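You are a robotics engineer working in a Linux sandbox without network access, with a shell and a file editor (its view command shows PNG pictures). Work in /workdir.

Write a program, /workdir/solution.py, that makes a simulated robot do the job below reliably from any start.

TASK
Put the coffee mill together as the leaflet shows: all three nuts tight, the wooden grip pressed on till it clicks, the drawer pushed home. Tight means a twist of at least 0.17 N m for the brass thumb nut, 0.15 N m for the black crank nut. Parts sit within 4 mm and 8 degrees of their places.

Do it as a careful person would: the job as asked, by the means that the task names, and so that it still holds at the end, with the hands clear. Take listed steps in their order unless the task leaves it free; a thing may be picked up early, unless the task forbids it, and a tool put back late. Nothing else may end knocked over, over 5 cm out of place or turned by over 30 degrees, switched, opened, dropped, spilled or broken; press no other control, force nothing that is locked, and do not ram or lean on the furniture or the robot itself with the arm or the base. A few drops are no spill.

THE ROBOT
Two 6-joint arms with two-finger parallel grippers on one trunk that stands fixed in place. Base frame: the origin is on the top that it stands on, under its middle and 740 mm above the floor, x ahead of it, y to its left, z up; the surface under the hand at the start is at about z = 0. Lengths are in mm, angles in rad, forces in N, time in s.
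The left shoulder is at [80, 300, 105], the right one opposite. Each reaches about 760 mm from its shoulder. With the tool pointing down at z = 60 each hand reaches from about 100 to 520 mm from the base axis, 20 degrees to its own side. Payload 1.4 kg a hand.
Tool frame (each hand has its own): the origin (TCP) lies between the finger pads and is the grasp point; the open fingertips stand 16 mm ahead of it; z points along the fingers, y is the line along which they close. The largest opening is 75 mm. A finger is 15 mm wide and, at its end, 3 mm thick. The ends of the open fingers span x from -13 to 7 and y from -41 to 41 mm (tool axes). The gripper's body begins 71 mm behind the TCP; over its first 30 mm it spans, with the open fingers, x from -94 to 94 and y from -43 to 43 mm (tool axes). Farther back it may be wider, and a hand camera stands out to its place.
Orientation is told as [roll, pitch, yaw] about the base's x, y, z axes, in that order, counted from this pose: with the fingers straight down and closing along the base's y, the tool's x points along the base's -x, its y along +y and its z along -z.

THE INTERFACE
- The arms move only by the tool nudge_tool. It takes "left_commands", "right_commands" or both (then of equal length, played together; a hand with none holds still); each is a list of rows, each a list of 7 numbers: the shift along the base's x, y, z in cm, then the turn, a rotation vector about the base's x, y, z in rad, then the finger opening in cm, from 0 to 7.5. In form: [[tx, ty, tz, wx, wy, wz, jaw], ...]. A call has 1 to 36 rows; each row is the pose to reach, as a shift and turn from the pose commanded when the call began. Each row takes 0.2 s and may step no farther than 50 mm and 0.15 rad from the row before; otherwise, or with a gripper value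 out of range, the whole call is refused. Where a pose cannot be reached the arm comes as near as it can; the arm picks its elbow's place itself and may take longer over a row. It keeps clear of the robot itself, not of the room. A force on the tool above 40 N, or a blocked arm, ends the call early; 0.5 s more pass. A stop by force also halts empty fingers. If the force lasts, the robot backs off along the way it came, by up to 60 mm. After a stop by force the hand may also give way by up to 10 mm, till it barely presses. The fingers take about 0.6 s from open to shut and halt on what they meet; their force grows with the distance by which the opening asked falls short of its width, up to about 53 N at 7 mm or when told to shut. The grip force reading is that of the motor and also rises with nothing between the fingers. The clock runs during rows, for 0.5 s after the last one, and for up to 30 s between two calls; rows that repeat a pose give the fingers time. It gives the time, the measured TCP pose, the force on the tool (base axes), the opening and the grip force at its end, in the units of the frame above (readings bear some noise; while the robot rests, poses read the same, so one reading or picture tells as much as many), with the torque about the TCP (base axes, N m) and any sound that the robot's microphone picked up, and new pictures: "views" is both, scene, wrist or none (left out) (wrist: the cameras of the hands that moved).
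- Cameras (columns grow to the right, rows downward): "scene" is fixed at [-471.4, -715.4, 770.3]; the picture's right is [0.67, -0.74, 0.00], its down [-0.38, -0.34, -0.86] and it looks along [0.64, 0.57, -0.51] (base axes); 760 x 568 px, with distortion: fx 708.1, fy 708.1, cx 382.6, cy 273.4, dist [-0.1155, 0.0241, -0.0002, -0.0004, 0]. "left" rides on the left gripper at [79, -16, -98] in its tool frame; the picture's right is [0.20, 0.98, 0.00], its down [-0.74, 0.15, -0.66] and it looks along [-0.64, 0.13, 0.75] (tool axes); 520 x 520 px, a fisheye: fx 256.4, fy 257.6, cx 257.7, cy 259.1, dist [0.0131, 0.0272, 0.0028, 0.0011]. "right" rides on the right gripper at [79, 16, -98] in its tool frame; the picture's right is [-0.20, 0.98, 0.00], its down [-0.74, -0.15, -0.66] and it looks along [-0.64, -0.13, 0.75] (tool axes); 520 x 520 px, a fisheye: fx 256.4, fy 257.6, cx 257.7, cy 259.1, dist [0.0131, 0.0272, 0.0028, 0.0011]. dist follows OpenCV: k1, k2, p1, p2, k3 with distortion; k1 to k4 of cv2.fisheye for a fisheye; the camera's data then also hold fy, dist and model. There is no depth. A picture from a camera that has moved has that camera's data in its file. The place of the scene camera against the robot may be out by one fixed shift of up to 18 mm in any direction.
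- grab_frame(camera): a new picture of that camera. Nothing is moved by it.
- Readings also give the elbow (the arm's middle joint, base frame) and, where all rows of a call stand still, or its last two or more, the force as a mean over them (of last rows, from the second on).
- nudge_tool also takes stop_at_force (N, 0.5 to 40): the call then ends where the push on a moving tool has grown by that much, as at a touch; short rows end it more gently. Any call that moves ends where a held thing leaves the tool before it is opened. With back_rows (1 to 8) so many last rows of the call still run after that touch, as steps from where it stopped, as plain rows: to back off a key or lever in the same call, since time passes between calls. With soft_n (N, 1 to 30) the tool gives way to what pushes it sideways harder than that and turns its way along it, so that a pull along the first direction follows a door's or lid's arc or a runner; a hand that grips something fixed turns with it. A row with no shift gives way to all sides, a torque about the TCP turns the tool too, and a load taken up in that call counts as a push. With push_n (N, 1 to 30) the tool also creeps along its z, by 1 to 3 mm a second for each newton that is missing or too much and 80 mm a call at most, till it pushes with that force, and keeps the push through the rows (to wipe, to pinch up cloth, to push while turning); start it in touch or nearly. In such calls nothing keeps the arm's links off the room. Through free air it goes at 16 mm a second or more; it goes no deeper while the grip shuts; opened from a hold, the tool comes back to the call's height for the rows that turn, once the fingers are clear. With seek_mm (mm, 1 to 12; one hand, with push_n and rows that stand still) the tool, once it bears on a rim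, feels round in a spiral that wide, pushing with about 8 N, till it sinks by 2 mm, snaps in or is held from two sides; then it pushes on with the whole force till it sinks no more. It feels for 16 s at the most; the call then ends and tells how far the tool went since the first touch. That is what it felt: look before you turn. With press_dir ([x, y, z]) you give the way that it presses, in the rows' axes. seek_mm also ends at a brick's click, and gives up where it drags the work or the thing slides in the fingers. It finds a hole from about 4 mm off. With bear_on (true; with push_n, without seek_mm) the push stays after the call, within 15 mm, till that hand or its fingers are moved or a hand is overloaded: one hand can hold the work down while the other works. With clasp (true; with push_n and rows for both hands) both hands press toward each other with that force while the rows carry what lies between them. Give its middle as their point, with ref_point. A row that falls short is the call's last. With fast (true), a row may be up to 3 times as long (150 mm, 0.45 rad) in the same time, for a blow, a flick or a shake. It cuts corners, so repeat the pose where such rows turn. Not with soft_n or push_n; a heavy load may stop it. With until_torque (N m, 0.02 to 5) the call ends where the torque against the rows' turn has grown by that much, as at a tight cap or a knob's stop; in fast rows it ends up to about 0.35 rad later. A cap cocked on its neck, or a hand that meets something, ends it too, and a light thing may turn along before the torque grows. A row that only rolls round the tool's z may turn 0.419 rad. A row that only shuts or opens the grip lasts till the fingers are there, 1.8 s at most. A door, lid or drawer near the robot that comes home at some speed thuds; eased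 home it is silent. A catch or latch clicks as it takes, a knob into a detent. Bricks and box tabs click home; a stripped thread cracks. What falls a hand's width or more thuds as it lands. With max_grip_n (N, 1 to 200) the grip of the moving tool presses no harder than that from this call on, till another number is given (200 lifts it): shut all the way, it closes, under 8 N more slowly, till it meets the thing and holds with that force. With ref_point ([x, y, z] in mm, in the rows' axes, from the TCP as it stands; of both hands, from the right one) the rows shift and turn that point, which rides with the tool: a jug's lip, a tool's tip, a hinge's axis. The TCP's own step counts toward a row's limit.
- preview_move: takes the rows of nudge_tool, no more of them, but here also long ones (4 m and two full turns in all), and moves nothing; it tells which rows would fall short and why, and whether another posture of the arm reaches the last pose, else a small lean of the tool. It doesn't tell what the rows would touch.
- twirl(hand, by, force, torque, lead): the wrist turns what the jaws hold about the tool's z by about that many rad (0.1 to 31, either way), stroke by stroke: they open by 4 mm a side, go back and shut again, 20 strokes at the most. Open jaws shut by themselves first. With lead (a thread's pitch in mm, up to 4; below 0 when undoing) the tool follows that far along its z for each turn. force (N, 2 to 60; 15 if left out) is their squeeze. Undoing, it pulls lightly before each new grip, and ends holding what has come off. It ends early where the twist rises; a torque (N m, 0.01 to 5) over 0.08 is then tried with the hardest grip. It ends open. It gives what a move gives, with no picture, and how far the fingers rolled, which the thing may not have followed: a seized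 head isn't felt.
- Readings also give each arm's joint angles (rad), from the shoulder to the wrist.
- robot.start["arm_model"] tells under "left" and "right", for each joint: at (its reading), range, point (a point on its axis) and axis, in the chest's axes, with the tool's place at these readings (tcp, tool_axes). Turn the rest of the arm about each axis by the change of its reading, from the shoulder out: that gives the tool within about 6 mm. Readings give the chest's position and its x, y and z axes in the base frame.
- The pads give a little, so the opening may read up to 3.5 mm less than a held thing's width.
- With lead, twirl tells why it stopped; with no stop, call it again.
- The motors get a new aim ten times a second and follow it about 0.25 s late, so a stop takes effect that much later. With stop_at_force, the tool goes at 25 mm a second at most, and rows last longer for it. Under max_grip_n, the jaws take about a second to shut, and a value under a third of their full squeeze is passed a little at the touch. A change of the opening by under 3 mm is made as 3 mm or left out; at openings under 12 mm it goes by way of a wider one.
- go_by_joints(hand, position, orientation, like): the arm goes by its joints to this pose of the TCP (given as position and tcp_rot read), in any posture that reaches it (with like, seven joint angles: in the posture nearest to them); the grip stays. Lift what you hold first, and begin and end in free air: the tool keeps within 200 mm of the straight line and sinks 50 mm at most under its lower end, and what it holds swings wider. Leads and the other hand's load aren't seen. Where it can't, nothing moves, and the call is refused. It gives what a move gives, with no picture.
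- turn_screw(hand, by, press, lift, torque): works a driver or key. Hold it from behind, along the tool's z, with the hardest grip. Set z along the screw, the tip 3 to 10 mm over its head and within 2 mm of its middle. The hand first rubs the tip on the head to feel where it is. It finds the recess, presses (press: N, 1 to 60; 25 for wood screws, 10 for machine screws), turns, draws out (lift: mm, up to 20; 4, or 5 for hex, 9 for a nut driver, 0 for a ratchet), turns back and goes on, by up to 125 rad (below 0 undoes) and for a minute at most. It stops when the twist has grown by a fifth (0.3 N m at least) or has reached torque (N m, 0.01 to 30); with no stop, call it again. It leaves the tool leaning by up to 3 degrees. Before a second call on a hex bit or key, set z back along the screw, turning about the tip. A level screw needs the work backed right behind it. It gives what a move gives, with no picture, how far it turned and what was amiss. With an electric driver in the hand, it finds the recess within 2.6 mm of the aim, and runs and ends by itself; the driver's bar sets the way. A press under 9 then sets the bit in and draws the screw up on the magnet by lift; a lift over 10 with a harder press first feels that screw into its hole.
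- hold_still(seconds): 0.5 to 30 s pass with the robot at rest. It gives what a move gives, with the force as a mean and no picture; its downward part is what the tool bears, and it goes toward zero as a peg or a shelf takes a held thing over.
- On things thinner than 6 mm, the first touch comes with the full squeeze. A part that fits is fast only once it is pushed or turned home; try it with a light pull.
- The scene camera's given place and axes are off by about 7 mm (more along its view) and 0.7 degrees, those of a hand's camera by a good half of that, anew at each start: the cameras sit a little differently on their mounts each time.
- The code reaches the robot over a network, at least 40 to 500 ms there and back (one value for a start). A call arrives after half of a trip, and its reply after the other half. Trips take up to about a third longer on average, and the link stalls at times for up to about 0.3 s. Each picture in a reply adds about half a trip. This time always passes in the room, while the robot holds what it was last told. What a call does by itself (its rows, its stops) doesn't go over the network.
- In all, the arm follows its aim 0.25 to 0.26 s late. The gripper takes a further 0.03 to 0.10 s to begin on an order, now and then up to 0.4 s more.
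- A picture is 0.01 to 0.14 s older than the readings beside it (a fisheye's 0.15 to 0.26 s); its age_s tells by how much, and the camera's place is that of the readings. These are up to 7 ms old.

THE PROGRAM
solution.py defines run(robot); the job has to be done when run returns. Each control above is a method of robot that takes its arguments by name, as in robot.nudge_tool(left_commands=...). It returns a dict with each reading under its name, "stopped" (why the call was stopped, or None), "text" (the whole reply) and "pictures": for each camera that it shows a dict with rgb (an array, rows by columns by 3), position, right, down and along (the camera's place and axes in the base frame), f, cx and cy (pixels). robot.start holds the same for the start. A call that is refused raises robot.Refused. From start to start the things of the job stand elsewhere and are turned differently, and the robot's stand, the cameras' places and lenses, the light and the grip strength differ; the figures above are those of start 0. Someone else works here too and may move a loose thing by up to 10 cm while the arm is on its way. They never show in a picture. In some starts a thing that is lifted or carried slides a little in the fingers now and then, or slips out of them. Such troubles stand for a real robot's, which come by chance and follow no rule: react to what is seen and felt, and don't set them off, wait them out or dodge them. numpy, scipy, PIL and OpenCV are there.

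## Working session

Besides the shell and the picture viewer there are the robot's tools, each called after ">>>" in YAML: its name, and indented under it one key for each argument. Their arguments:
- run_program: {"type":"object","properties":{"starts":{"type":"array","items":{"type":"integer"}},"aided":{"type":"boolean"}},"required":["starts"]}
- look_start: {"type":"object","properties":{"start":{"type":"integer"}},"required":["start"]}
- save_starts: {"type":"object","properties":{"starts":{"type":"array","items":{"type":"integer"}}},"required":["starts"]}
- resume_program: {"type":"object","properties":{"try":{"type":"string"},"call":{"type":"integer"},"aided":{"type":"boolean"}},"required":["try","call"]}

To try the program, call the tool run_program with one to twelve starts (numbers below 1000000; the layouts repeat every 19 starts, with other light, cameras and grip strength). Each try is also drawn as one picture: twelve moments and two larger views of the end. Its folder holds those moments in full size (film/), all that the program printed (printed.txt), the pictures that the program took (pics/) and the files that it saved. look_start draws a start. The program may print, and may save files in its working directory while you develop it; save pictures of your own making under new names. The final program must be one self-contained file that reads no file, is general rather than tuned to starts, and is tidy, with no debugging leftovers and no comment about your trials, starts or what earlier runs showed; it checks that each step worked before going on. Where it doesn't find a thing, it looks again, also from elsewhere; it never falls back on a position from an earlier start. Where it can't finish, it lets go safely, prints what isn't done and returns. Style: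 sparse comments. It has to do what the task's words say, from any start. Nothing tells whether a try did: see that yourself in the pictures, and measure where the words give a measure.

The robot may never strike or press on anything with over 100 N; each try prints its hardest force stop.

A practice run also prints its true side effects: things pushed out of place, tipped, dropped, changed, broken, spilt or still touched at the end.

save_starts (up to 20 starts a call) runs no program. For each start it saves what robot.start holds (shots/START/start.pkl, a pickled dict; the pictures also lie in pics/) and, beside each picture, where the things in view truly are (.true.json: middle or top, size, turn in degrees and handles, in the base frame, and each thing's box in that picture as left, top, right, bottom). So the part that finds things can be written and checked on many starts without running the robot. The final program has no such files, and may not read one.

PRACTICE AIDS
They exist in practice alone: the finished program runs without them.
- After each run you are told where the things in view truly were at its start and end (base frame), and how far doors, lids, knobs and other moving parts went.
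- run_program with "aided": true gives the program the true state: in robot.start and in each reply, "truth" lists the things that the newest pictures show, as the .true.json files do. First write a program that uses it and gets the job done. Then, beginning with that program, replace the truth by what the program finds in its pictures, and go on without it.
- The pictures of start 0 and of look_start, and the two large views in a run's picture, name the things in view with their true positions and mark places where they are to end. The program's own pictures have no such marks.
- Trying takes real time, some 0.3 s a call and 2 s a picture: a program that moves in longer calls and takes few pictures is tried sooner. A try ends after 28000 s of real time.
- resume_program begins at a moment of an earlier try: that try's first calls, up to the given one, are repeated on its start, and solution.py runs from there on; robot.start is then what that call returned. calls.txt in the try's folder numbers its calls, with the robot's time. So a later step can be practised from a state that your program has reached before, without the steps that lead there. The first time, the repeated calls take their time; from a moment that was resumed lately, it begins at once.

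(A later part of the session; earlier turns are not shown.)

```bash
cd /workdir/dev; cat parts.py arm.py ex4.py; cat tools.py mont.py
```

```text
def loft(*sections):
    corners = [[(x, y, z) for x in (far, near) for y in (inner, outer)] for z, far, near, inner, outer in sections]
    return Shape(*(Hull(a + b) for a, b in zip(corners, corners[1:])))


def stepped(bore, neck, step, radius, height):
    return Shape(Lathe([(bore, 0), (neck, 0), (neck, step), (radius, step), (radius, height), (bore, height)]))


FINGER = loft((13.5, -2.05, 7.87, -0.59, 2.27), (10.8, -7.0, 6.96, -0.43, 3.37), (-11.85, -29.2, 6.96, 0.89, 7.38),
              (-54.1, -66.1, 6.96, 3.36, 24.9), (-62.0, -74.1, 6.96, 3.82, 24.9))
STUDS = [vec(47, 47, 0), vec(-47, -47, 0)]
TOP = 83.9
BOARD = 8.0

SHAPES = dict(
    board=Shape(box(-120, 120, -100, 100, 0, BOARD)),
    body=Shape(
        box(-66.7, 66.7, -66.7, 66.7, 0, 11.9), box(-57.2, -29.2, -57.2, 57.2, 11, 73.4),
        box(29.2, 57.2, -57.2, 57.2, 11, 73.4), box(-56, 56, -56.6, 56.6, 50.6, 73.4), box(-56, 56, 49, 56.6, 11, 72),
        box(-64.9, 64.9, -64.9, 64.9, 72.4, TOP), tube(23.1, 25.7, TOP, 87.6), tube(15.2, 15.25, TOP, TOP + 0.05),
        *(tube(0, 2.85, TOP - 1, 96, s) for s in STUDS)),
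    ring=Shape(Lathe([(14.6, 0), (21.7, 0), (21.7, 16), (18.3, 16)])),
    spindle=Shape(
        Lathe([(0, 0), (3, 0), (3, 15), (13.5, 15), (13.5, 26.5), (5.4, 42.2), (4.9, 42.2), (4.9, 88.3), (0, 88.3)]),
        box(-3.25, 3.25, -3.25, 3.25, 87.3, 98.5), tube(0, 2.9, 97.5, 110.2)),
    cup=Shape(tube(14.8, 17.9, BOARD, 33)),
    hopper=Shape(
        Lathe([(26.8, 0), (29.75, 0), (29.75, 16.8), (24.15, 21.7), (29.2, 34.8), (30.4, 52.1), (27.65, 52.1),
               (26.7, 34.8), (18.3, 21.7), (26.8, 15.8)]), tube(8.35, 11.8, 46, 50.1),
        *(s for g in (-1, 1) for s in (box(g * 28, g * 60.5, -8.8, 8.8, 0.6, 4.7), box(g * 11, g * 28.6, -2.8, 2.8, 46, 49.3),
                                       tube(3.6, 10.9, 0.6, 4.7, (g * 66.5, 0, 0))))),
    nut=stepped(3.1, 7.25, 7.1, 12.4, 18.7),
    bush=stepped(5.1, 7.95, 8.65, 11.95, 16.5),
    cover=Shape(Lathe([(12.8, 0), (30.4, 0), (30.4, 3.25), (17.7, 3.25), (17.7, 12.6), (12.8, 12.6)])),
    crank=Shape(
        box(-10, -3.25, -10, 10, 0, 12.2), box(3.25, 10, -10, 10, 0, 12.2), box(-10, 10, -10, -3.25, 0, 12.2),
        box(-10, 10, 3.25, 10, 0, 12.2), box(9, 81, -5.7, 5.7, 4.5, 9), tube(0, 8.9, 4.1, 11, (85.2, 0, 0)),
        tube(0, 3.95, 10, 28.2, (85.2, 0, 0))),
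    washer=Shape(tube(4.2, 10.75, 0, 2.8)),
    cap=Shape(Lathe([(0, 12), (3.1, 12), (3.1, 0), (7.8, 0), (7.8, 10.8), (14, 10.8), (14, 19.9), (12.6, 21.6),
                     (9.3, 23.1), (0, 23.6)])),
    grip=Shape(Lathe([(0, 18), (4.4, 18), (4.4, 0), (8.75, 0), (9.6, 6.5), (13.2, 17), (14.4, 24.5), (13.6, 29.5),
                      (11.3, 33), (7.5, 35.2), (0, 35.8)])),
    drawer=Shape(
        box(-27.7, -24.4, -1, 95.5, 0.5, 36.8), box(24.4, 27.7, -1, 95.5, 0.5, 36.8), box(-27.7, 27.7, 92.2, 95.5, 0.5, 36.8),
        box(-27.7, 27.7, -1, 2.5, 0.5, 36.8), box(-27.7, 27.7, -1, 95.5, 0.5, 3.8), box(-37.7, 37.7, -7.1, 0, 0, 45.75),
        Lathe([(0, 0), (3, 0), (3, 11.7), (8.75, 11.7), (8.75, 19.5), (0, 19.5)], (0, -7.1, 22.5), rx(np.pi / 2))))


def block(x0, x1, y0, y1, z0, z1):
    return pose(p=((x0 + x1) / 2, (y0 + y1) / 2, (z0 + z1) / 2)), vec(x1 - x0, y1 - y0, z1 - z0) / 2, False


def post(radius, z0, z1, x=0, y=0):
    return pose(p=(x, y, (z0 + z1) / 2)), vec(radius, radius, (z1 - z0) / 2), True


BULK = dict(
    board=[block(-120, 120, -100, 100, 0, BOARD)],
    body=[block(-67.5, 67.5, -67.5, 67.5, 0, 12), block(-58, 58, -58, 58, 0, TOP), block(-65, 65, -65, 65, 72, TOP),
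          post(26, TOP, 88), *(post(3, TOP, 97, *s[:2]) for s in STUDS)],
    ring=[post(22, 0, 16)], spindle=[post(13.5, 0, 35), post(5, 0, 88), post(4, 0, 111)], cup=[post(18, 0, 33)],
    hopper=[post(30.5, 0, 52), block(-77.5, 77.5, -10, 10, 0, 5)],
    nut=[post(7.5, 0, 8), post(12.5, 7, 19)], bush=[post(8, 0, 9), post(12, 8.5, 17)],
    cover=[post(30.5, 0, 3.5), post(18, 0, 13)],
    crank=[block(-10, 10, -10, 10, 0, 12), block(0, 85, -6, 6, 4, 9), post(9, 4, 11, 85), post(4, 4, 29, 85)],
    washer=[post(11, 0, 3)], cap=[post(8, 0, 11), post(14, 11, 24)], grip=[post(10, 0, 10), post(14.5, 10, 36)],
    drawer=[block(-28, 28, 0, 96, 0, 37), block(-38, 38, -7, 0, 0, 46), block(-9, 9, -27, 0, 13, 32)])


def placed(bulk, T):
    return [(T @ U, half, round_) for U, half, round_ in bulk]


class Obstacles:
    """Blocks and posts, with the clearance that they leave to a set of balls."""

    def __init__(self, items):
        self.items = list(items)
        frames = np.array([inv(U) for U, _, _ in self.items])
        self.R, self.t = frames[:, :3, :3], frames[:, :3, 3]
        self.half = np.array([h for _, h, _ in self.items])
        self.round = np.array([r for _, _, r in self.items])

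    def distances(self, P, pick=slice(None)):
        L = np.abs(P @ self.R[pick].transpose(0, 2, 1) + self.t[pick, None])
        round_ = self.round[pick]
        L[round_, :, 0], L[round_, :, 1] = np.hypot(L[round_, :, 0], L[round_, :, 1]), 0
        L -= self.half[pick, None]
        return np.linalg.norm(np.maximum(L, 0), axis=2) + np.minimum(L.max(2), 0)

    def clearance(self, balls, enough=40.0):
        low, high = balls[:, :3].min(0), balls[:, :3].max(0)
        reach = np.linalg.norm(high - low) / 2 + balls[:, 3].max() + enough
        near = self.distances(((low + high) / 2)[None])[:, 0] < reach
        return (self.distances(balls[:, :3], near) - balls[:, 3]).min(initial=enough)
class Trouble(Exception):
    """A step did not go as planned."""


def finger_balls():
    z = vec(15, 11, -12, -54, -71)
    far, inner, outer = vec(-2, -7, -29, -66, -94), vec(0, 0, 1, 3.5, 4), vec(3, 3.5, 7.5, 25, 25)
    balls = []
    for h in (13.3, 9, 4, -2, -9, -17, -26, -36, -47, -59, -68):
        x0, y0, y1 = (np.interp(-h, -z, a) for a in (far, inner, outer))
        r = (y1 - y0) / 2
        for x in np.linspace(x0 + r, 7 - r * 0.8, int((7 - x0) / (r + 4)) + 1):
            balls.append((x, y0 + r, h, r))
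    return np.array(balls)


FINGER_BALLS = finger_balls()
PALM_BALLS = np.array([(x, y, -84, 16) for x in (-72, -44, -14, -4) for y in (-48, -24, 0, 24, 48)]
                      + [(-44, 0, z, 35) for z in (-110, -140, -170)] + [(-80, 0, -112, 24)])
CALIBRATION_SPREAD = np.r_[0.01, 0.01, [0.045] * 4, 14, 4, 7, [0.008] * 3, 0.003, 0.007, 0.01, 0.015, [1.0] * 3, [0.005] * 3]
FRICTION = vec(2, 3, 3.5, 10, 6, 7) * 1e-3


def carry(T, balls):
    return np.c_[apply(T, balls[:, :3]), balls[:, 3]]


def skeleton(side, q):
    """Points on the joints' axes and the axes, from the base out."""
    A, foot = rz(q[0]), shoulder(side)
    hub = foot + 20 * A[:, 0]
    elbow = hub + A @ ry(q[1]) @ vec(0, 0, 264)
    pitch = elbow + A @ ry(q[1] + q[2]) @ vec(-60, 0, 245)
    B = A @ ry(q[1] + q[2] + q[3])
    return np.array([foot, hub, elbow, pitch, pitch + 74 * B[:, 2]]), np.array([UP, A[:, 1], A[:, 1], A[:, 1], B[:, 0]])


def weight_torques(side, q):
    points, axes = skeleton(side, q)
    masses = vec(1.3, 1.0, 0.45, 1.1)
    middles = np.vstack([(points[1:4] + points[2:5]) / 2, apply(forward(side, q), (-38, 0, -120))])
    moments = np.cumsum((masses[:, None] * middles)[::-1], 0)[::-1] - np.cumsum(masses[::-1])[::-1, None] * points[1:]
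    return 9.81e-3 * (moments[:, 0] * axes[1:, 1] - moments[:, 1] * axes[1:, 0])


def real_pose(side, q, theta, torques=None):
    """Where the tool really is at these readings: joint offsets, base error, sag and tool error."""
    q = q + theta[:6]
    q[1:5] += theta[12:16] * (weight_torques(side, q - theta[:6]) if torques is None else torques)
    return moved(forward(side, q) @ pose(rot(theta[19:22]), theta[16:19]), theta[6:12], shoulder(side))


def apart(A, B):
    return np.linalg.norm(A[:3, 3] - B[:3, 3]), np.linalg.norm(rotvec(A[:3, :3] @ B[:3, :3].T))


def shifted(T, d):
    return pose(T[:3, :3], T[:3, 3] + d)


class Arm:
    def __init__(self, robot, side):
        self.robot, self.side = robot, side
        self.reading = robot.start
        self.theta = np.zeros(len(CALIBRATION_SPREAD))
        self.mount = inv(read_pose(robot.start, side)) @ camera_pose(robot.start['pictures'][side])
        self.cmd = read_pose(robot.start, side)
        self.synced = False
        self.jaw = 75.0
        self.load = np.zeros((0, 4))
        eye = self.mount[:3, 3]
        self.palm = np.vstack([PALM_BALLS, [(*(eye + [4, 0, -8]), 22), (45, eye[1] * 0.7, -120, 12), (15, eye[1] * 0.4, -125, 12)]])

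    def get(self, name):
        return self.reading[f'{self.side}_{name}']

    @property
    def q(self):
        q = inverse(self.side, read_pose(self.reading, self.side))
        return read_joints(self.reading, self.side) if q is None else q

    @property
    def tool(self):
        return self.real(self.q)

    @property
    def gap(self):
        return self.get('finger_gap')

    def real(self, q):
        return real_pose(self.side, q, self.theta)

    def solve(self, T):
        """Joint readings at which the tool really is at T, or None."""
        th = self.theta
        base = moved(np.eye(4), th[6:12], shoulder(self.side))
        q = inverse(self.side, inv(base) @ T @ inv(pose(rot(th[19:22]), th[16:19])))
        if q is None:
            return None
        q = q - th[:6]
        q[1:5] -= th[12:16] * weight_torques(self.side, q)
        return q

    def hand_balls(self, T, gap, loaded=True):
        one = FINGER_BALLS + [0, gap / 2, 0, 0]
        return carry(T, np.vstack([one, one * [1, -1, 1, 1], self.palm, self.load[:len(self.load) * loaded]]))

    def link_balls(self, q):
        p = skeleton(self.side, q)[0]
        return np.c_[np.vstack([np.linspace(p[2], p[3], 6), p[4:]]), [52, 42, 36, 34, 36, 42, 42]]

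    def clearance(self, q, obstacles, gap=None):
        hand = self.hand_balls(self.real(q), self.jaw if gap is None else gap)
        return min(obstacles.clearance(hand), obstacles.clearance(self.link_balls(q)), self.self_clearance(q, hand))

    def self_clearance(self, q, hand):
        p = skeleton(self.side, q)[0]
        spine = np.vstack([np.linspace(p[0] - [0, 0, 90], p[0], 4), np.linspace(p[1], p[2], 8)[:-2]])
        far = np.linalg.norm(hand[:, None, :3] - spine, axis=2) - hand[:, 3:] - np.r_[[52] * 5, [40] * 5]
        return far.min()

    def as_obstacles(self):
        p = skeleton(self.side, self.q)[0]
        balls = np.vstack([np.c_[np.linspace(p[1], p[2], 6), [44] * 6], self.link_balls(self.q),
                           carry(self.tool, np.vstack([self.palm[[0, 4, 15, 19]], self.palm[20:25], [(-20, 0, -45, 40), (0, 0, -5, 22)]]))])
        return [post(r, z - r, z + r, x, y) for x, y, z, r in balls] + [post(55, 0, 150, *p[0, :2])]

    def note(self, reply):
        self.reading = reply
        for arm in self.robot_arms:
            arm.reading = reply
        return reply

    def row(self, T):
        shift, turn = T[:3, 3] - self.cmd[:3, 3], rotvec(T[:3, :3] @ self.cmd[:3, :3].T)
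        return [*map(float, shift / 10), *map(float, turn), float(np.clip(self.jaw, 0, 75) / 10)]

    def play(self, path, rest=0, **options):
        """Runs commanded poses as rows. Returns why it stopped early, or None."""
        path = list(path) + [path[-1]] * rest
        for first in range(0, len(path), 36):
            part = path[first:first + 36]
            r = self.note(self.robot.nudge_tool(**{self.side + '_commands': [self.row(T) for T in part]}, **options))
            short = any('out of reach' in key for key in r)
            if r['stopped'] or short or {'push_n', 'soft_n'} & set(options):
                self.cmd, self.synced = read_pose(r, self.side), False
                return r['stopped'] or ('out of reach' if short else None)
            self.cmd = part[-1]
        return None

    def rows_between(self, q0, q1, stride=35.0, swing=0.13):
        n = 1
        while True:
            path = [forward(self.side, q) for q in np.linspace(q0, q1, n + 1)]
            worst = max(max(d / stride, a / swing) for d, a in map(apart, path, path[1:]))
            if worst <= 1:
                return path[1:]
            n = max(n + 1, int(n * worst))

    def sync(self):
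        """Makes the commanded pose known again; only in free air."""
        if not self.synced:
            T = forward(self.side, np.clip(self.q, Q_LOW, Q_HIGH))
            angles = Rotation.from_matrix(T[:3, :3] @ DOWN).as_euler('xyz')
            try:
                self.note(self.robot.go_by_joints(hand=self.side, position=T[:3, 3].tolist(), orientation=angles.tolist(),
                                                  like=self.get('joint angles')))
                self.cmd, self.synced = T, True
            except self.robot.Refused:
                pass

    def aimed(self):
        q = inverse(self.side, self.cmd)
        return self.q if q is None else q

    def route(self, goal, obstacles, room=14.0):
        """Joint waypoints to the goal that keep clear, or None."""
        start = self.q
        ends = [min(room, self.clearance(q, obstacles) - 1.5) for q in (start, goal)]
        places = [self.real(q)[:3, 3] for q in (start, goal)]

        def free(a, b):
            n = int(np.abs(b - a) @ [22, 22, 18, 14, 12, 8]) + 2
            for u in sorted(np.linspace(0, 1, n), key=lambda u: abs(u - 0.5)):
                q = a + (b - a) * u
                p = forward(self.side, q)[:3, 3]
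                need = min(room, *(e + max(np.linalg.norm(p - c) - 25, 0) / 6 for e, c in zip(ends, places)))
                if self.clearance(q, obstacles) < need:
                    return False
            return True

        def raised(q, up):
            T = shifted(self.real(q), UP * up)
            for tilt in np.arange(0, 0.9, 0.1):
                high = self.solve(pose(rot(-tilt * rz(q[0])[:, 1]) @ T[:3, :3], T[:3, 3]))
                if margin(high) > 0:
                    return high
            return q

        if free(start, goal):
            return [goal]
        for up0, up1 in ((40, 40), (90, 40), (40, 90), (90, 90), (150, 60), (60, 150), (150, 150), (220, 220)):
            a, b = raised(start, up0), raised(goal, up1)
            if free(start, a) and free(b, goal) and free(a, b):
                return [a, b, goal]
        random = np.random.default_rng(0)
        trees = [[[start]], [[goal]]]
        for k in range(300):
            mine, other = trees[k % 2], trees[1 - k % 2]
            base = mine[random.integers(len(mine))]
            q = raised(base[-1], random.uniform(0, 90)) + random.normal(size=6) * random.choice([0.03, 0.1, 0.3])
            if margin(q) > 0 and free(base[-1], q):
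                mine.append(base + [q])
                near = min(other, key=lambda branch: np.abs(branch[-1] - q).sum())
                if free(q, near[-1]):
                    way = mine[-1] + near[::-1]
                    return (way if k % 2 == 0 else way[::-1])[1:]
        return None

    def travel(self, goal, obstacles, **options):
        way = self.route(goal, obstacles)
        if way is None:
            raise Trouble('no free way for the ' + self.side + ' arm')
        way = [self.aimed()] + way
        path = [T for a, b in zip(way, way[1:]) for T in self.rows_between(a, b)]
        before = inverse(self.side, path[-2]) if len(path) > 1 else way[0]
        stop = self.play(path[:-1] + self.rows_between(before, goal, 14, 0.07), **options)
        if stop:
            raise Trouble(f'the {self.side} arm was stopped on its way: {stop}')
        self.sync()

    def picture(self):
        self.play([self.cmd], rest=1, views='wrist')
        return self.view(self.reading)

    def view(self, reply):
        view = View(reply['pictures'][self.side], self.tool @ self.mount)
        view.mask_hand(self.mount, self.gap)
        view.arm, view.q = self, self.q
        return view
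import pickle
SURVEY = [(0, 290, 200, 14, 0, 0), (-12, 170, 195, 12, 0, 0), (15, 210, 195, 10, -6, -75), (22, 330, 195, 18, -8, -60),
          (38, 400, 190, 24, 0, 0), (48, 330, 205, 38, 12, 20), (58, 240, 200, 12, 0, 0), (45, 260, 195, 10, 8, 70), (12, 300, 195, 14, 10, 65)]
def survey_pose(side, az, r, z, tilt, lean, roll):
    s = 1 if side == 'right' else -1
    az, tilt, lean, roll = np.radians([s * az, tilt, s * lean, s * roll])
    return pose(rz(az) @ ry(-tilt) @ rx(lean) @ DOWN @ rz(-roll), shoulder(side) * [1, 1, 0] + rz(az) @ vec(r, 0, z))
def parked(side):
    return vec(0.75 if side == 'left' else -0.75, -0.25, 1.55, 1.2, 0, 0)
def run(robot):
    arms=[Arm(robot,s) for s in ('right','left')]; out=[]
    for a in arms: a.robot_arms=arms
    base=[block(-300,900,-900,900,-50,0),block(100,420,-200,520,0,125),block(480,900,-300,420,0,270)]
    for a in arms:
        a.play([shifted(a.cmd,[-10,0,12]),pose(hand_frame(0,.12),a.cmd[:3,3]+[-20,0,40]),pose(hand_frame(0,.24),a.cmd[:3,3]+[-30,0,70])]); a.sync()
    def obs(a): return Obstacles(base+[b for o in arms if o is not a for b in o.as_obstacles()])
    arms[1].travel(parked('left'),obs(arms[1]))
    for a in arms:
        for k,p in enumerate(SURVEY):
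            q=a.solve(survey_pose(a.side,*p))
            if margin(q)<0: print('unreach',p,q); continue
            a.jaw=(75,50,30)[k%3]
            a.travel(q,obs(a),rest=3,views='wrist'); out.append((a.side,a.reading))
        a.travel(parked(a.side),obs(a))
    pickle.dump((robot.start,out),open('log.pkl','wb'))
import json,pickle,glob,sys,os
D=os.path.dirname(os.path.abspath(__file__))
exec(open(D+'/kin.py').read()); exec(open(D+'/cam.py').read())
from mont import mont
np.set_printoptions(precision=2,suppress=True,linewidth=160)
def load(f):
    p=json.load(open(f[:-4]+'.json')); p['rgb']=cv2.imread(f)[...,::-1].copy(); return p
def look(p,target,half,size=400,C=None):
    C=camera_pose(p) if C is None else C; L=Lens(p)
    z=np.array(target,float)-C[:3,3]; d=np.linalg.norm(z); z/=d
    x=unit(np.cross(z,UP)) if abs(z[2])<.97 else unit(np.cross(z,vec(1,0,0))); y=np.cross(z,x)
    g=(np.arange(size)-(size-1)/2)/(size/2)*half
    P=np.array(target)+g[None,:,None]*x+g[:,None,None]*y
    uv=L.project(apply(inv(C),P)).astype(np.float32)
    return cv2.remap(p['rgb'][...,::-1],uv[...,0],uv[...,1],cv2.INTER_CUBIC)
def pxlook(p,uv,half_px,size=400):
    C=camera_pose(p); r=C[:3,:3]@Lens(p).rays(np.array(uv,float))
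    return look(p,C[:3,3]+r*256,half_px,size)
for _f in ('solids','view','shp'): exec(open(f'{D}/{_f}.py').read())
def draw(view,objs,C=None,centre=None,half=None,size=520):
    """objs: list of (shape, world pose)"""
    C=view.C if C is None else C
    Ts=[(s,inv(C)@T) for s,T in objs]
    if centre is None: c=vec(view.rgb.shape[1]/2,view.rgb.shape[0]/2); hp=c[0]
    else:
        c=view.lens.project(apply(inv(C),centre)); hp=half*view.lens.f[0]/np.linalg.norm(centre-C[:3,3])
    k=size/2/hp*(-1 if view.lens.fisheye else 1)
    A=np.array([[k,0,size/2-k*c[0]],[0,k,size/2-k*c[1]]])
    im=cv2.warpAffine(np.clip(view.rgb[...,::-1],0,255).astype(np.uint8),A,(size,size),flags=cv2.INTER_CUBIC)
    for s,T in Ts:
        l=view.outline(s,T,Ts)
        for (u,v),kd in zip(l.uv@A[:,:2].T+A[:,2],l.kind):
            if 0<=u<size-1 and 0<=v<size-1: im[int(v):int(v)+2,int(u):int(u)+2]=(255,0,255) if kd==2 else (255,255,0)
    return im

FP,FX=pickle.load(open(D+'/finger.pkl','rb')); FINGER=f_finger(FP['finger'],1)
import sys,cv2,numpy as np
def mont(ims,cols,out='/tmp/a.png',labels=None):
    h=max(i.shape[0] for i in ims); w=max(i.shape[1] for i in ims)
    rows=(len(ims)+cols-1)//cols
    M=np.zeros((rows*h,cols*w,3),np.uint8)
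    for k,i in enumerate(ims):
        y,x=k//cols*h,k%cols*w
        M[y:y+i.shape[0],x:x+i.shape[1]]=i
        if labels: cv2.putText(M,str(labels[k]),(x+3,y+12),0,.42,(0,0,0),3); cv2.putText(M,str(labels[k]),(x+3,y+12),0,.42,(0,255,255),1)
    cv2.imwrite(out,M)
if __name__=='__main__':
    sc=float(sys.argv[1]); cols=int(sys.argv[2]); fs=sys.argv[3:]
    ims=[]
    for f in fs:
        i=cv2.imread(f)
        if i.shape[0]==520: i=cv2.rotate(i,cv2.ROTATE_180)
        ims.append(cv2.resize(i,None,fx=sc,fy=sc,interpolation=cv2.INTER_AREA if sc<1 else cv2.INTER_CUBIC))
    mont(ims,cols,labels=[f.split('/')[-1][:-4] for f in fs])
```

View /workdir/start0/pics/000_scene.png

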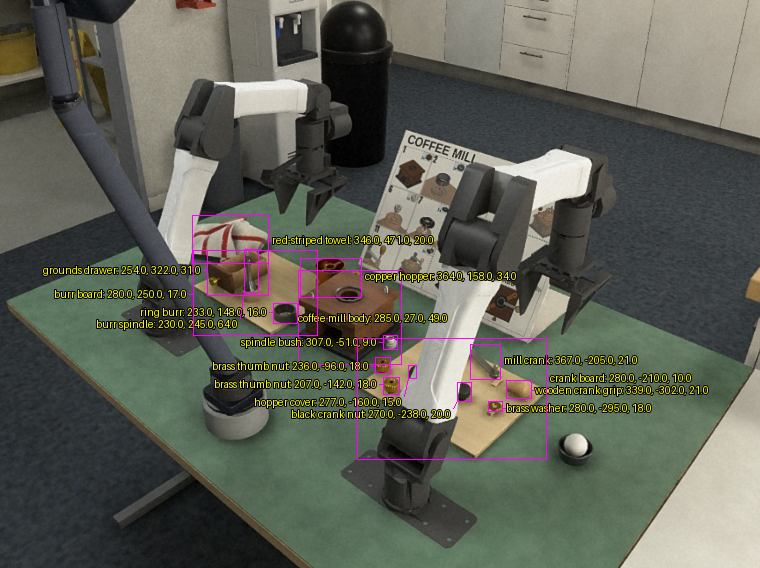

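>>> run_program:
  starts: [0,1,2,3]
  aided: true

```text
start 0: the program ran to its end; ended at 64 s after 25 calls; force stops 0; side effects: none; picture: runs/007_start0/film.png
truly, at the start (base frame, mm): coffee mill body middle [285.0, 27.0, 49.0], turned -85.0 degrees; ring burr middle [233.0, 148.0, 16.0], turned -113.0 degrees; burr spindle middle [230.0, 245.0, 64.0], turned -90.0 degrees; copper hopper middle [364.0, 158.0, 34.0], turned 176.0 degrees; spindle bush middle [307.0, -51.0, 9.0], turned 151.0 degrees; hopper cover middle [277.0, -160.0, 15.0], turned -90.0 degrees; mill crank middle [367.0, -205.0, 21.0], turned -109.0 degrees; brass washer middle [280.0, -295.0, 18.0], turned -90.0 degrees; grounds drawer middle [254.0, 322.0, 31.0], turned -90.0 degrees; brass thumb nut middle [236.0, -96.0, 18.0], turned -31.0 degrees; brass thumb nut middle [207.0, -142.0, 18.0], turned -16.0 degrees; black crank nut middle [270.0, -238.0, 20.0], turned 11.0 degrees; wooden crank grip middle [339.0, -302.0, 21.0], turned 52.0 degrees; burr board middle [280.0, 250.0, 17.0], turned -90.0 degrees; crank board middle [280.0, -210.0, 10.0], turned -90.0 degrees; red-striped towel middle [346.0, 471.0, 20.0], its own corners [[441.0, 548.0, 2.0], [374.0, 463.0, 1.0], [283.0, 393.0, 1.0], [299.0, 580.0, 1.0]], 24% lying open
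truly, at the end (base frame, mm): coffee mill body middle [285.0, 27.0, 49.0], turned -85.0 degrees; ring burr middle [233.0, 148.0, 16.0], turned -113.0 degrees; burr spindle middle [230.0, 245.0, 64.0], turned -90.0 degrees; copper hopper middle [364.0, 158.0, 34.0], turned 176.0 degrees; hopper cover middle [277.0, -160.0, 15.0], turned -90.0 degrees; mill crank middle [367.0, -205.0, 21.0], turned -109.0 degrees; brass washer middle [280.0, -295.0, 18.0], turned -90.0 degrees; grounds drawer middle [254.0, 322.0, 31.0], turned -90.0 degrees; black crank nut middle [270.0, -238.0, 20.0], turned 11.0 degrees; wooden crank grip middle [339.0, -302.0, 21.0], turned 52.0 degrees; table football ball middle [284.0, -437.0, 22.0], turned 106.0 degrees; red-striped towel middle [346.0, 471.0, 20.0], its own corners [[441.0, 548.0, 2.0], [374.0, 463.0, 1.0], [283.0, 393.0, 1.0], [299.0, 580.0, 1.0]], 24% lying open; small ball dish middle [284.0, -437.0, 10.0], turned -74.0 degrees; burr board middle [280.0, 250.0, 17.0], turned -90.0 degrees; crank board middle [280.0, -210.0, 10.0], turned -90.0 degrees

start 1: the program ran to its end; ended at 77 s after 25 calls; force stops 0; side effects: none; picture: runs/007_start1/film.png
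truly, at the start (base frame, mm): coffee mill body middle [248.0, 120.0, 49.0], turned -74.0 degrees; ring burr middle [156.0, 269.0, 16.0], turned 81.0 degrees; burr spindle middle [180.0, 345.0, 64.0], turned -90.0 degrees; copper hopper middle [292.0, 315.0, 34.0], turned -90.0 degrees; spindle bush middle [316.0, -40.0, 17.0], turned -104.0 degrees; hopper cover middle [227.0, -60.0, 15.0], turned -90.0 degrees; mill crank middle [111.0, -136.0, 18.0], turned -167.0 degrees; brass washer middle [230.0, -195.0, 18.0], turned -90.0 degrees; grounds drawer middle [204.0, 422.0, 31.0], turned -90.0 degrees; brass thumb nut middle [157.0, -54.0, 18.0], turned -154.0 degrees; brass thumb nut middle [82.0, 10.0, 10.0], turned 150.0 degrees; black crank nut middle [357.0, -138.0, 14.0], turned -85.0 degrees; wooden crank grip middle [151.0, -195.0, 21.0], turned 70.0 degrees; table football ball middle [324.0, -304.0, 22.0], turned 105.0 degrees; small ball dish middle [324.0, -304.0, 10.0], turned -75.0 degrees; burr board middle [230.0, 350.0, 17.0], turned -90.0 degrees
truly, at the end (base frame, mm): coffee mill body middle [248.0, 120.0, 49.0], turned -74.0 degrees; ring burr middle [156.0, 269.0, 16.0], turned 81.0 degrees; burr spindle middle [180.0, 345.0, 64.0], turned -90.0 degrees; copper hopper middle [292.0, 315.0, 34.0], turned -90.0 degrees; spindle bush middle [316.0, -40.0, 17.0], turned -104.0 degrees; hopper cover middle [227.0, -60.0, 15.0], turned -90.0 degrees; mill crank middle [111.0, -136.0, 18.0], turned -167.0 degrees; brass washer middle [230.0, -195.0, 18.0], turned -90.0 degrees; grounds drawer middle [204.0, 422.0, 31.0], turned -90.0 degrees; brass thumb nut middle [157.0, -54.0, 18.0], turned -154.0 degrees; brass thumb nut middle [82.0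, 10.0, 10.0], turned 150.0 degrees; black crank nut middle [357.0, -138.0, 14.0], turned -85.0 degrees; wooden crank grip middle [151.0, -195.0, 21.0], turned 70.0 degrees; red-striped towel middle [296.0, 571.0, 20.0], its own corners [[391.0, 648.0, 2.0], [324.0, 563.0, 1.0], [233.0, 493.0, 1.0], [249.0, 680.0, 1.0]], 24% lying open; burr board middle [230.0, 350.0, 17.0], turned -90.0 degrees; table football ball middle [324.0, -304.0, 22.0], turned 105.0 degrees

start 2: the program ran to its end; ended at 67 s after 25 calls; force stops 0; side effects: none; picture: runs/007_start2/film.png
truly, at the start (base frame, mm): coffee mill body middle [260.0, 120.0, 49.0], turned -90.0 degrees; ring burr middle [225.0, 231.0, 16.0], turned -121.0 degrees; burr spindle middle [230.0, 345.0, 64.0], turned -90.0 degrees; copper hopper middle [342.0, 315.0, 34.0], turned -90.0 degrees; spindle bush middle [311.0, -122.0, 17.0], turned -16.0 degrees; hopper cover middle [241.0, -66.0, 15.0], turned 171.0 degrees; mill crank middle [382.0, -185.0, 20.0], turned 72.0 degrees; brass washer middle [280.0, -195.0, 18.0], turned -90.0 degrees; grounds drawer middle [254.0, 422.0, 31.0], turned -90.0 degrees; brass thumb nut middle [250.0, -144.0, 18.0], turned 82.0 degrees; black crank nut middle [229.0, 20.0, 12.0], turned 105.0 degrees; wooden crank grip middle [354.0, -58.0, 21.0], turned -172.0 degrees; table football ball middle [281.0, -305.0, 22.0], turned 79.0 degrees; small ball dish middle [281.0, -305.0, 10.0], turned -101.0 degrees; burr board middle [280.0, 350.0, 17.0], turned -90.0 degrees; coffee mill leaflet middle [549.0, 139.0, 133.0], turned -84.0 degrees
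truly, at the end (base frame, mm): coffee mill body middle [260.0, 120.0, 49.0], turned -90.0 degrees; ring burr middle [225.0, 231.0, 16.0], turned -121.0 degrees; burr spindle middle [230.0, 345.0, 64.0], turned -90.0 degrees; copper hopper middle [342.0, 315.0, 34.0], turned -90.0 degrees; spindle bush middle [311.0, -122.0, 17.0], turned -16.0 degrees; hopper cover middle [241.0, -66.0, 15.0], turned 171.0 degrees; brass washer middle [280.0, -195.0, 18.0], turned -90.0 degrees; grounds drawer middle [254.0, 422.0, 31.0], turned -90.0 degrees; brass thumb nut middle [250.0, -144.0, 18.0], turned 82.0 degrees; wooden crank grip middle [354.0, -58.0, 21.0], turned -172.0 degrees; red-striped towel middle [346.0, 571.0, 20.0], its own corners [[441.0, 648.0, 2.0], [374.0, 563.0, 1.0], [283.0, 493.0, 1.0], [299.0, 680.0, 1.0]], 24% lying open; burr board middle [280.0, 350.0, 17.0], turned -90.0 degrees; table football ball middle [281.0, -305.0, 22.0], turned 79.0 degrees; small ball dish middle [281.0, -305.0, 10.0], turned -101.0 degrees

start 3: the program ran to its end; ended at 66 s after 25 calls; force stops 0; side effects: none; picture: runs/007_start3/film.png
truly, at the start (base frame, mm): coffee mill body middle [269.0, 71.0, 49.0], turned -93.0 degrees; ring burr middle [225.0, 187.0, 16.0], turned 28.0 degrees; burr spindle middle [230.0, 295.0, 64.0], turned -90.0 degrees; copper hopper middle [360.0, 247.0, 34.0], turned 150.0 degrees; spindle bush middle [185.0, -182.0, 17.0], turned -90.0 degrees; hopper cover middle [277.0, -110.0, 15.0], turned -90.0 degrees; mill crank middle [340.0, -177.0, 23.0], turned -90.0 degrees; brass washer middle [280.0, -245.0, 18.0], turned -90.0 degrees; grounds drawer middle [172.0, 389.0, 30.0], turned 175.0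 degrees; brass thumb nut middle [342.0, -51.0, 18.0], turned -25.0 degrees; brass thumb nut middle [227.0, -184.0, 18.0], turned 37.0 degrees; black crank nut middle [282.0, -46.0, 20.0], turned -9.0 degrees; wooden crank grip middle [406.0, -174.0, 13.0], turned -83.0 degrees; table football ball middle [354.0, -357.0, 22.0], turned 106.0 degrees; small ball dish middle [354.0, -357.0, 10.0], turned -74.0 degrees; burr board middle [280.0, 300.0, 17.0], turned -90.0 degrees
truly, at the end (base frame, mm): coffee mill body middle [269.0, 71.0, 49.0], turned -93.0 degrees; ring burr middle [225.0, 187.0, 16.0], turned 28.0 degrees; burr spindle middle [230.0, 295.0, 64.0], turned -90.0 degrees; copper hopper middle [360.0, 247.0, 34.0], turned 150.0 degrees; spindle bush middle [185.0, -182.0, 17.0], turned -90.0 degrees; hopper cover middle [277.0, -110.0, 15.0], turned -90.0 degrees; brass washer middle [280.0, -245.0, 18.0], turned -90.0 degrees; grounds drawer middle [172.0, 389.0, 30.0], turned 175.0 degrees; brass thumb nut middle [342.0, -51.0, 18.0], turned -25.0 degrees; brass thumb nut middle [227.0, -184.0, 18.0], turned 37.0 degrees; red-striped towel middle [346.0, 521.0, 20.0], its own corners [[441.0, 598.0, 2.0], [374.0, 513.0, 1.0], [283.0, 443.0, 1.0], [299.0, 630.0, 1.0]], 24% lying open; table football ball middle [354.0, -357.0, 22.0], turned 106.0 degrees; small ball dish middle [354.0, -357.0, 10.0], turned -74.0 degrees; burr board middle [280.0, 300.0, 17.0], turned -90.0 degrees; crank board middle [280.0, -160.0, 10.0], turned -90.0 degrees
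```

```bash
cd /workdir; ls runs/007_start0 runs/007_start0/pics | head -60; python dev/mont.py 0.62 6 runs/007_start0/pics/*_right.png runs/007_start0/pics/*_left.png
```

```text
runs/007_start0:
calls.txt
film
film.png
log.pkl
pics
printed.txt
solution.py

runs/007_start0/pics:
000_left.json
000_left.png
000_right.json
000_right.png
000_scene.json
000_scene.png
007_right.json
007_right.png
008_right.json
008_right.png
009_right.json
009_right.png
011_right.json
011_right.png
012_right.json
012_right.png
014_right.json
014_right.png
015_right.json
015_right.png
017_right.json
017_right.png
018_right.json
018_right.png
021_left.json
021_left.png
023_left.json
023_left.png
024_left.json
024_left.png
026_left.json
026_left.png
027_left.json
027_left.png
029_left.json
029_left.png
030_left.json
030_left.png
032_left.json
032_left.png
033_left.json
033_left.png
```

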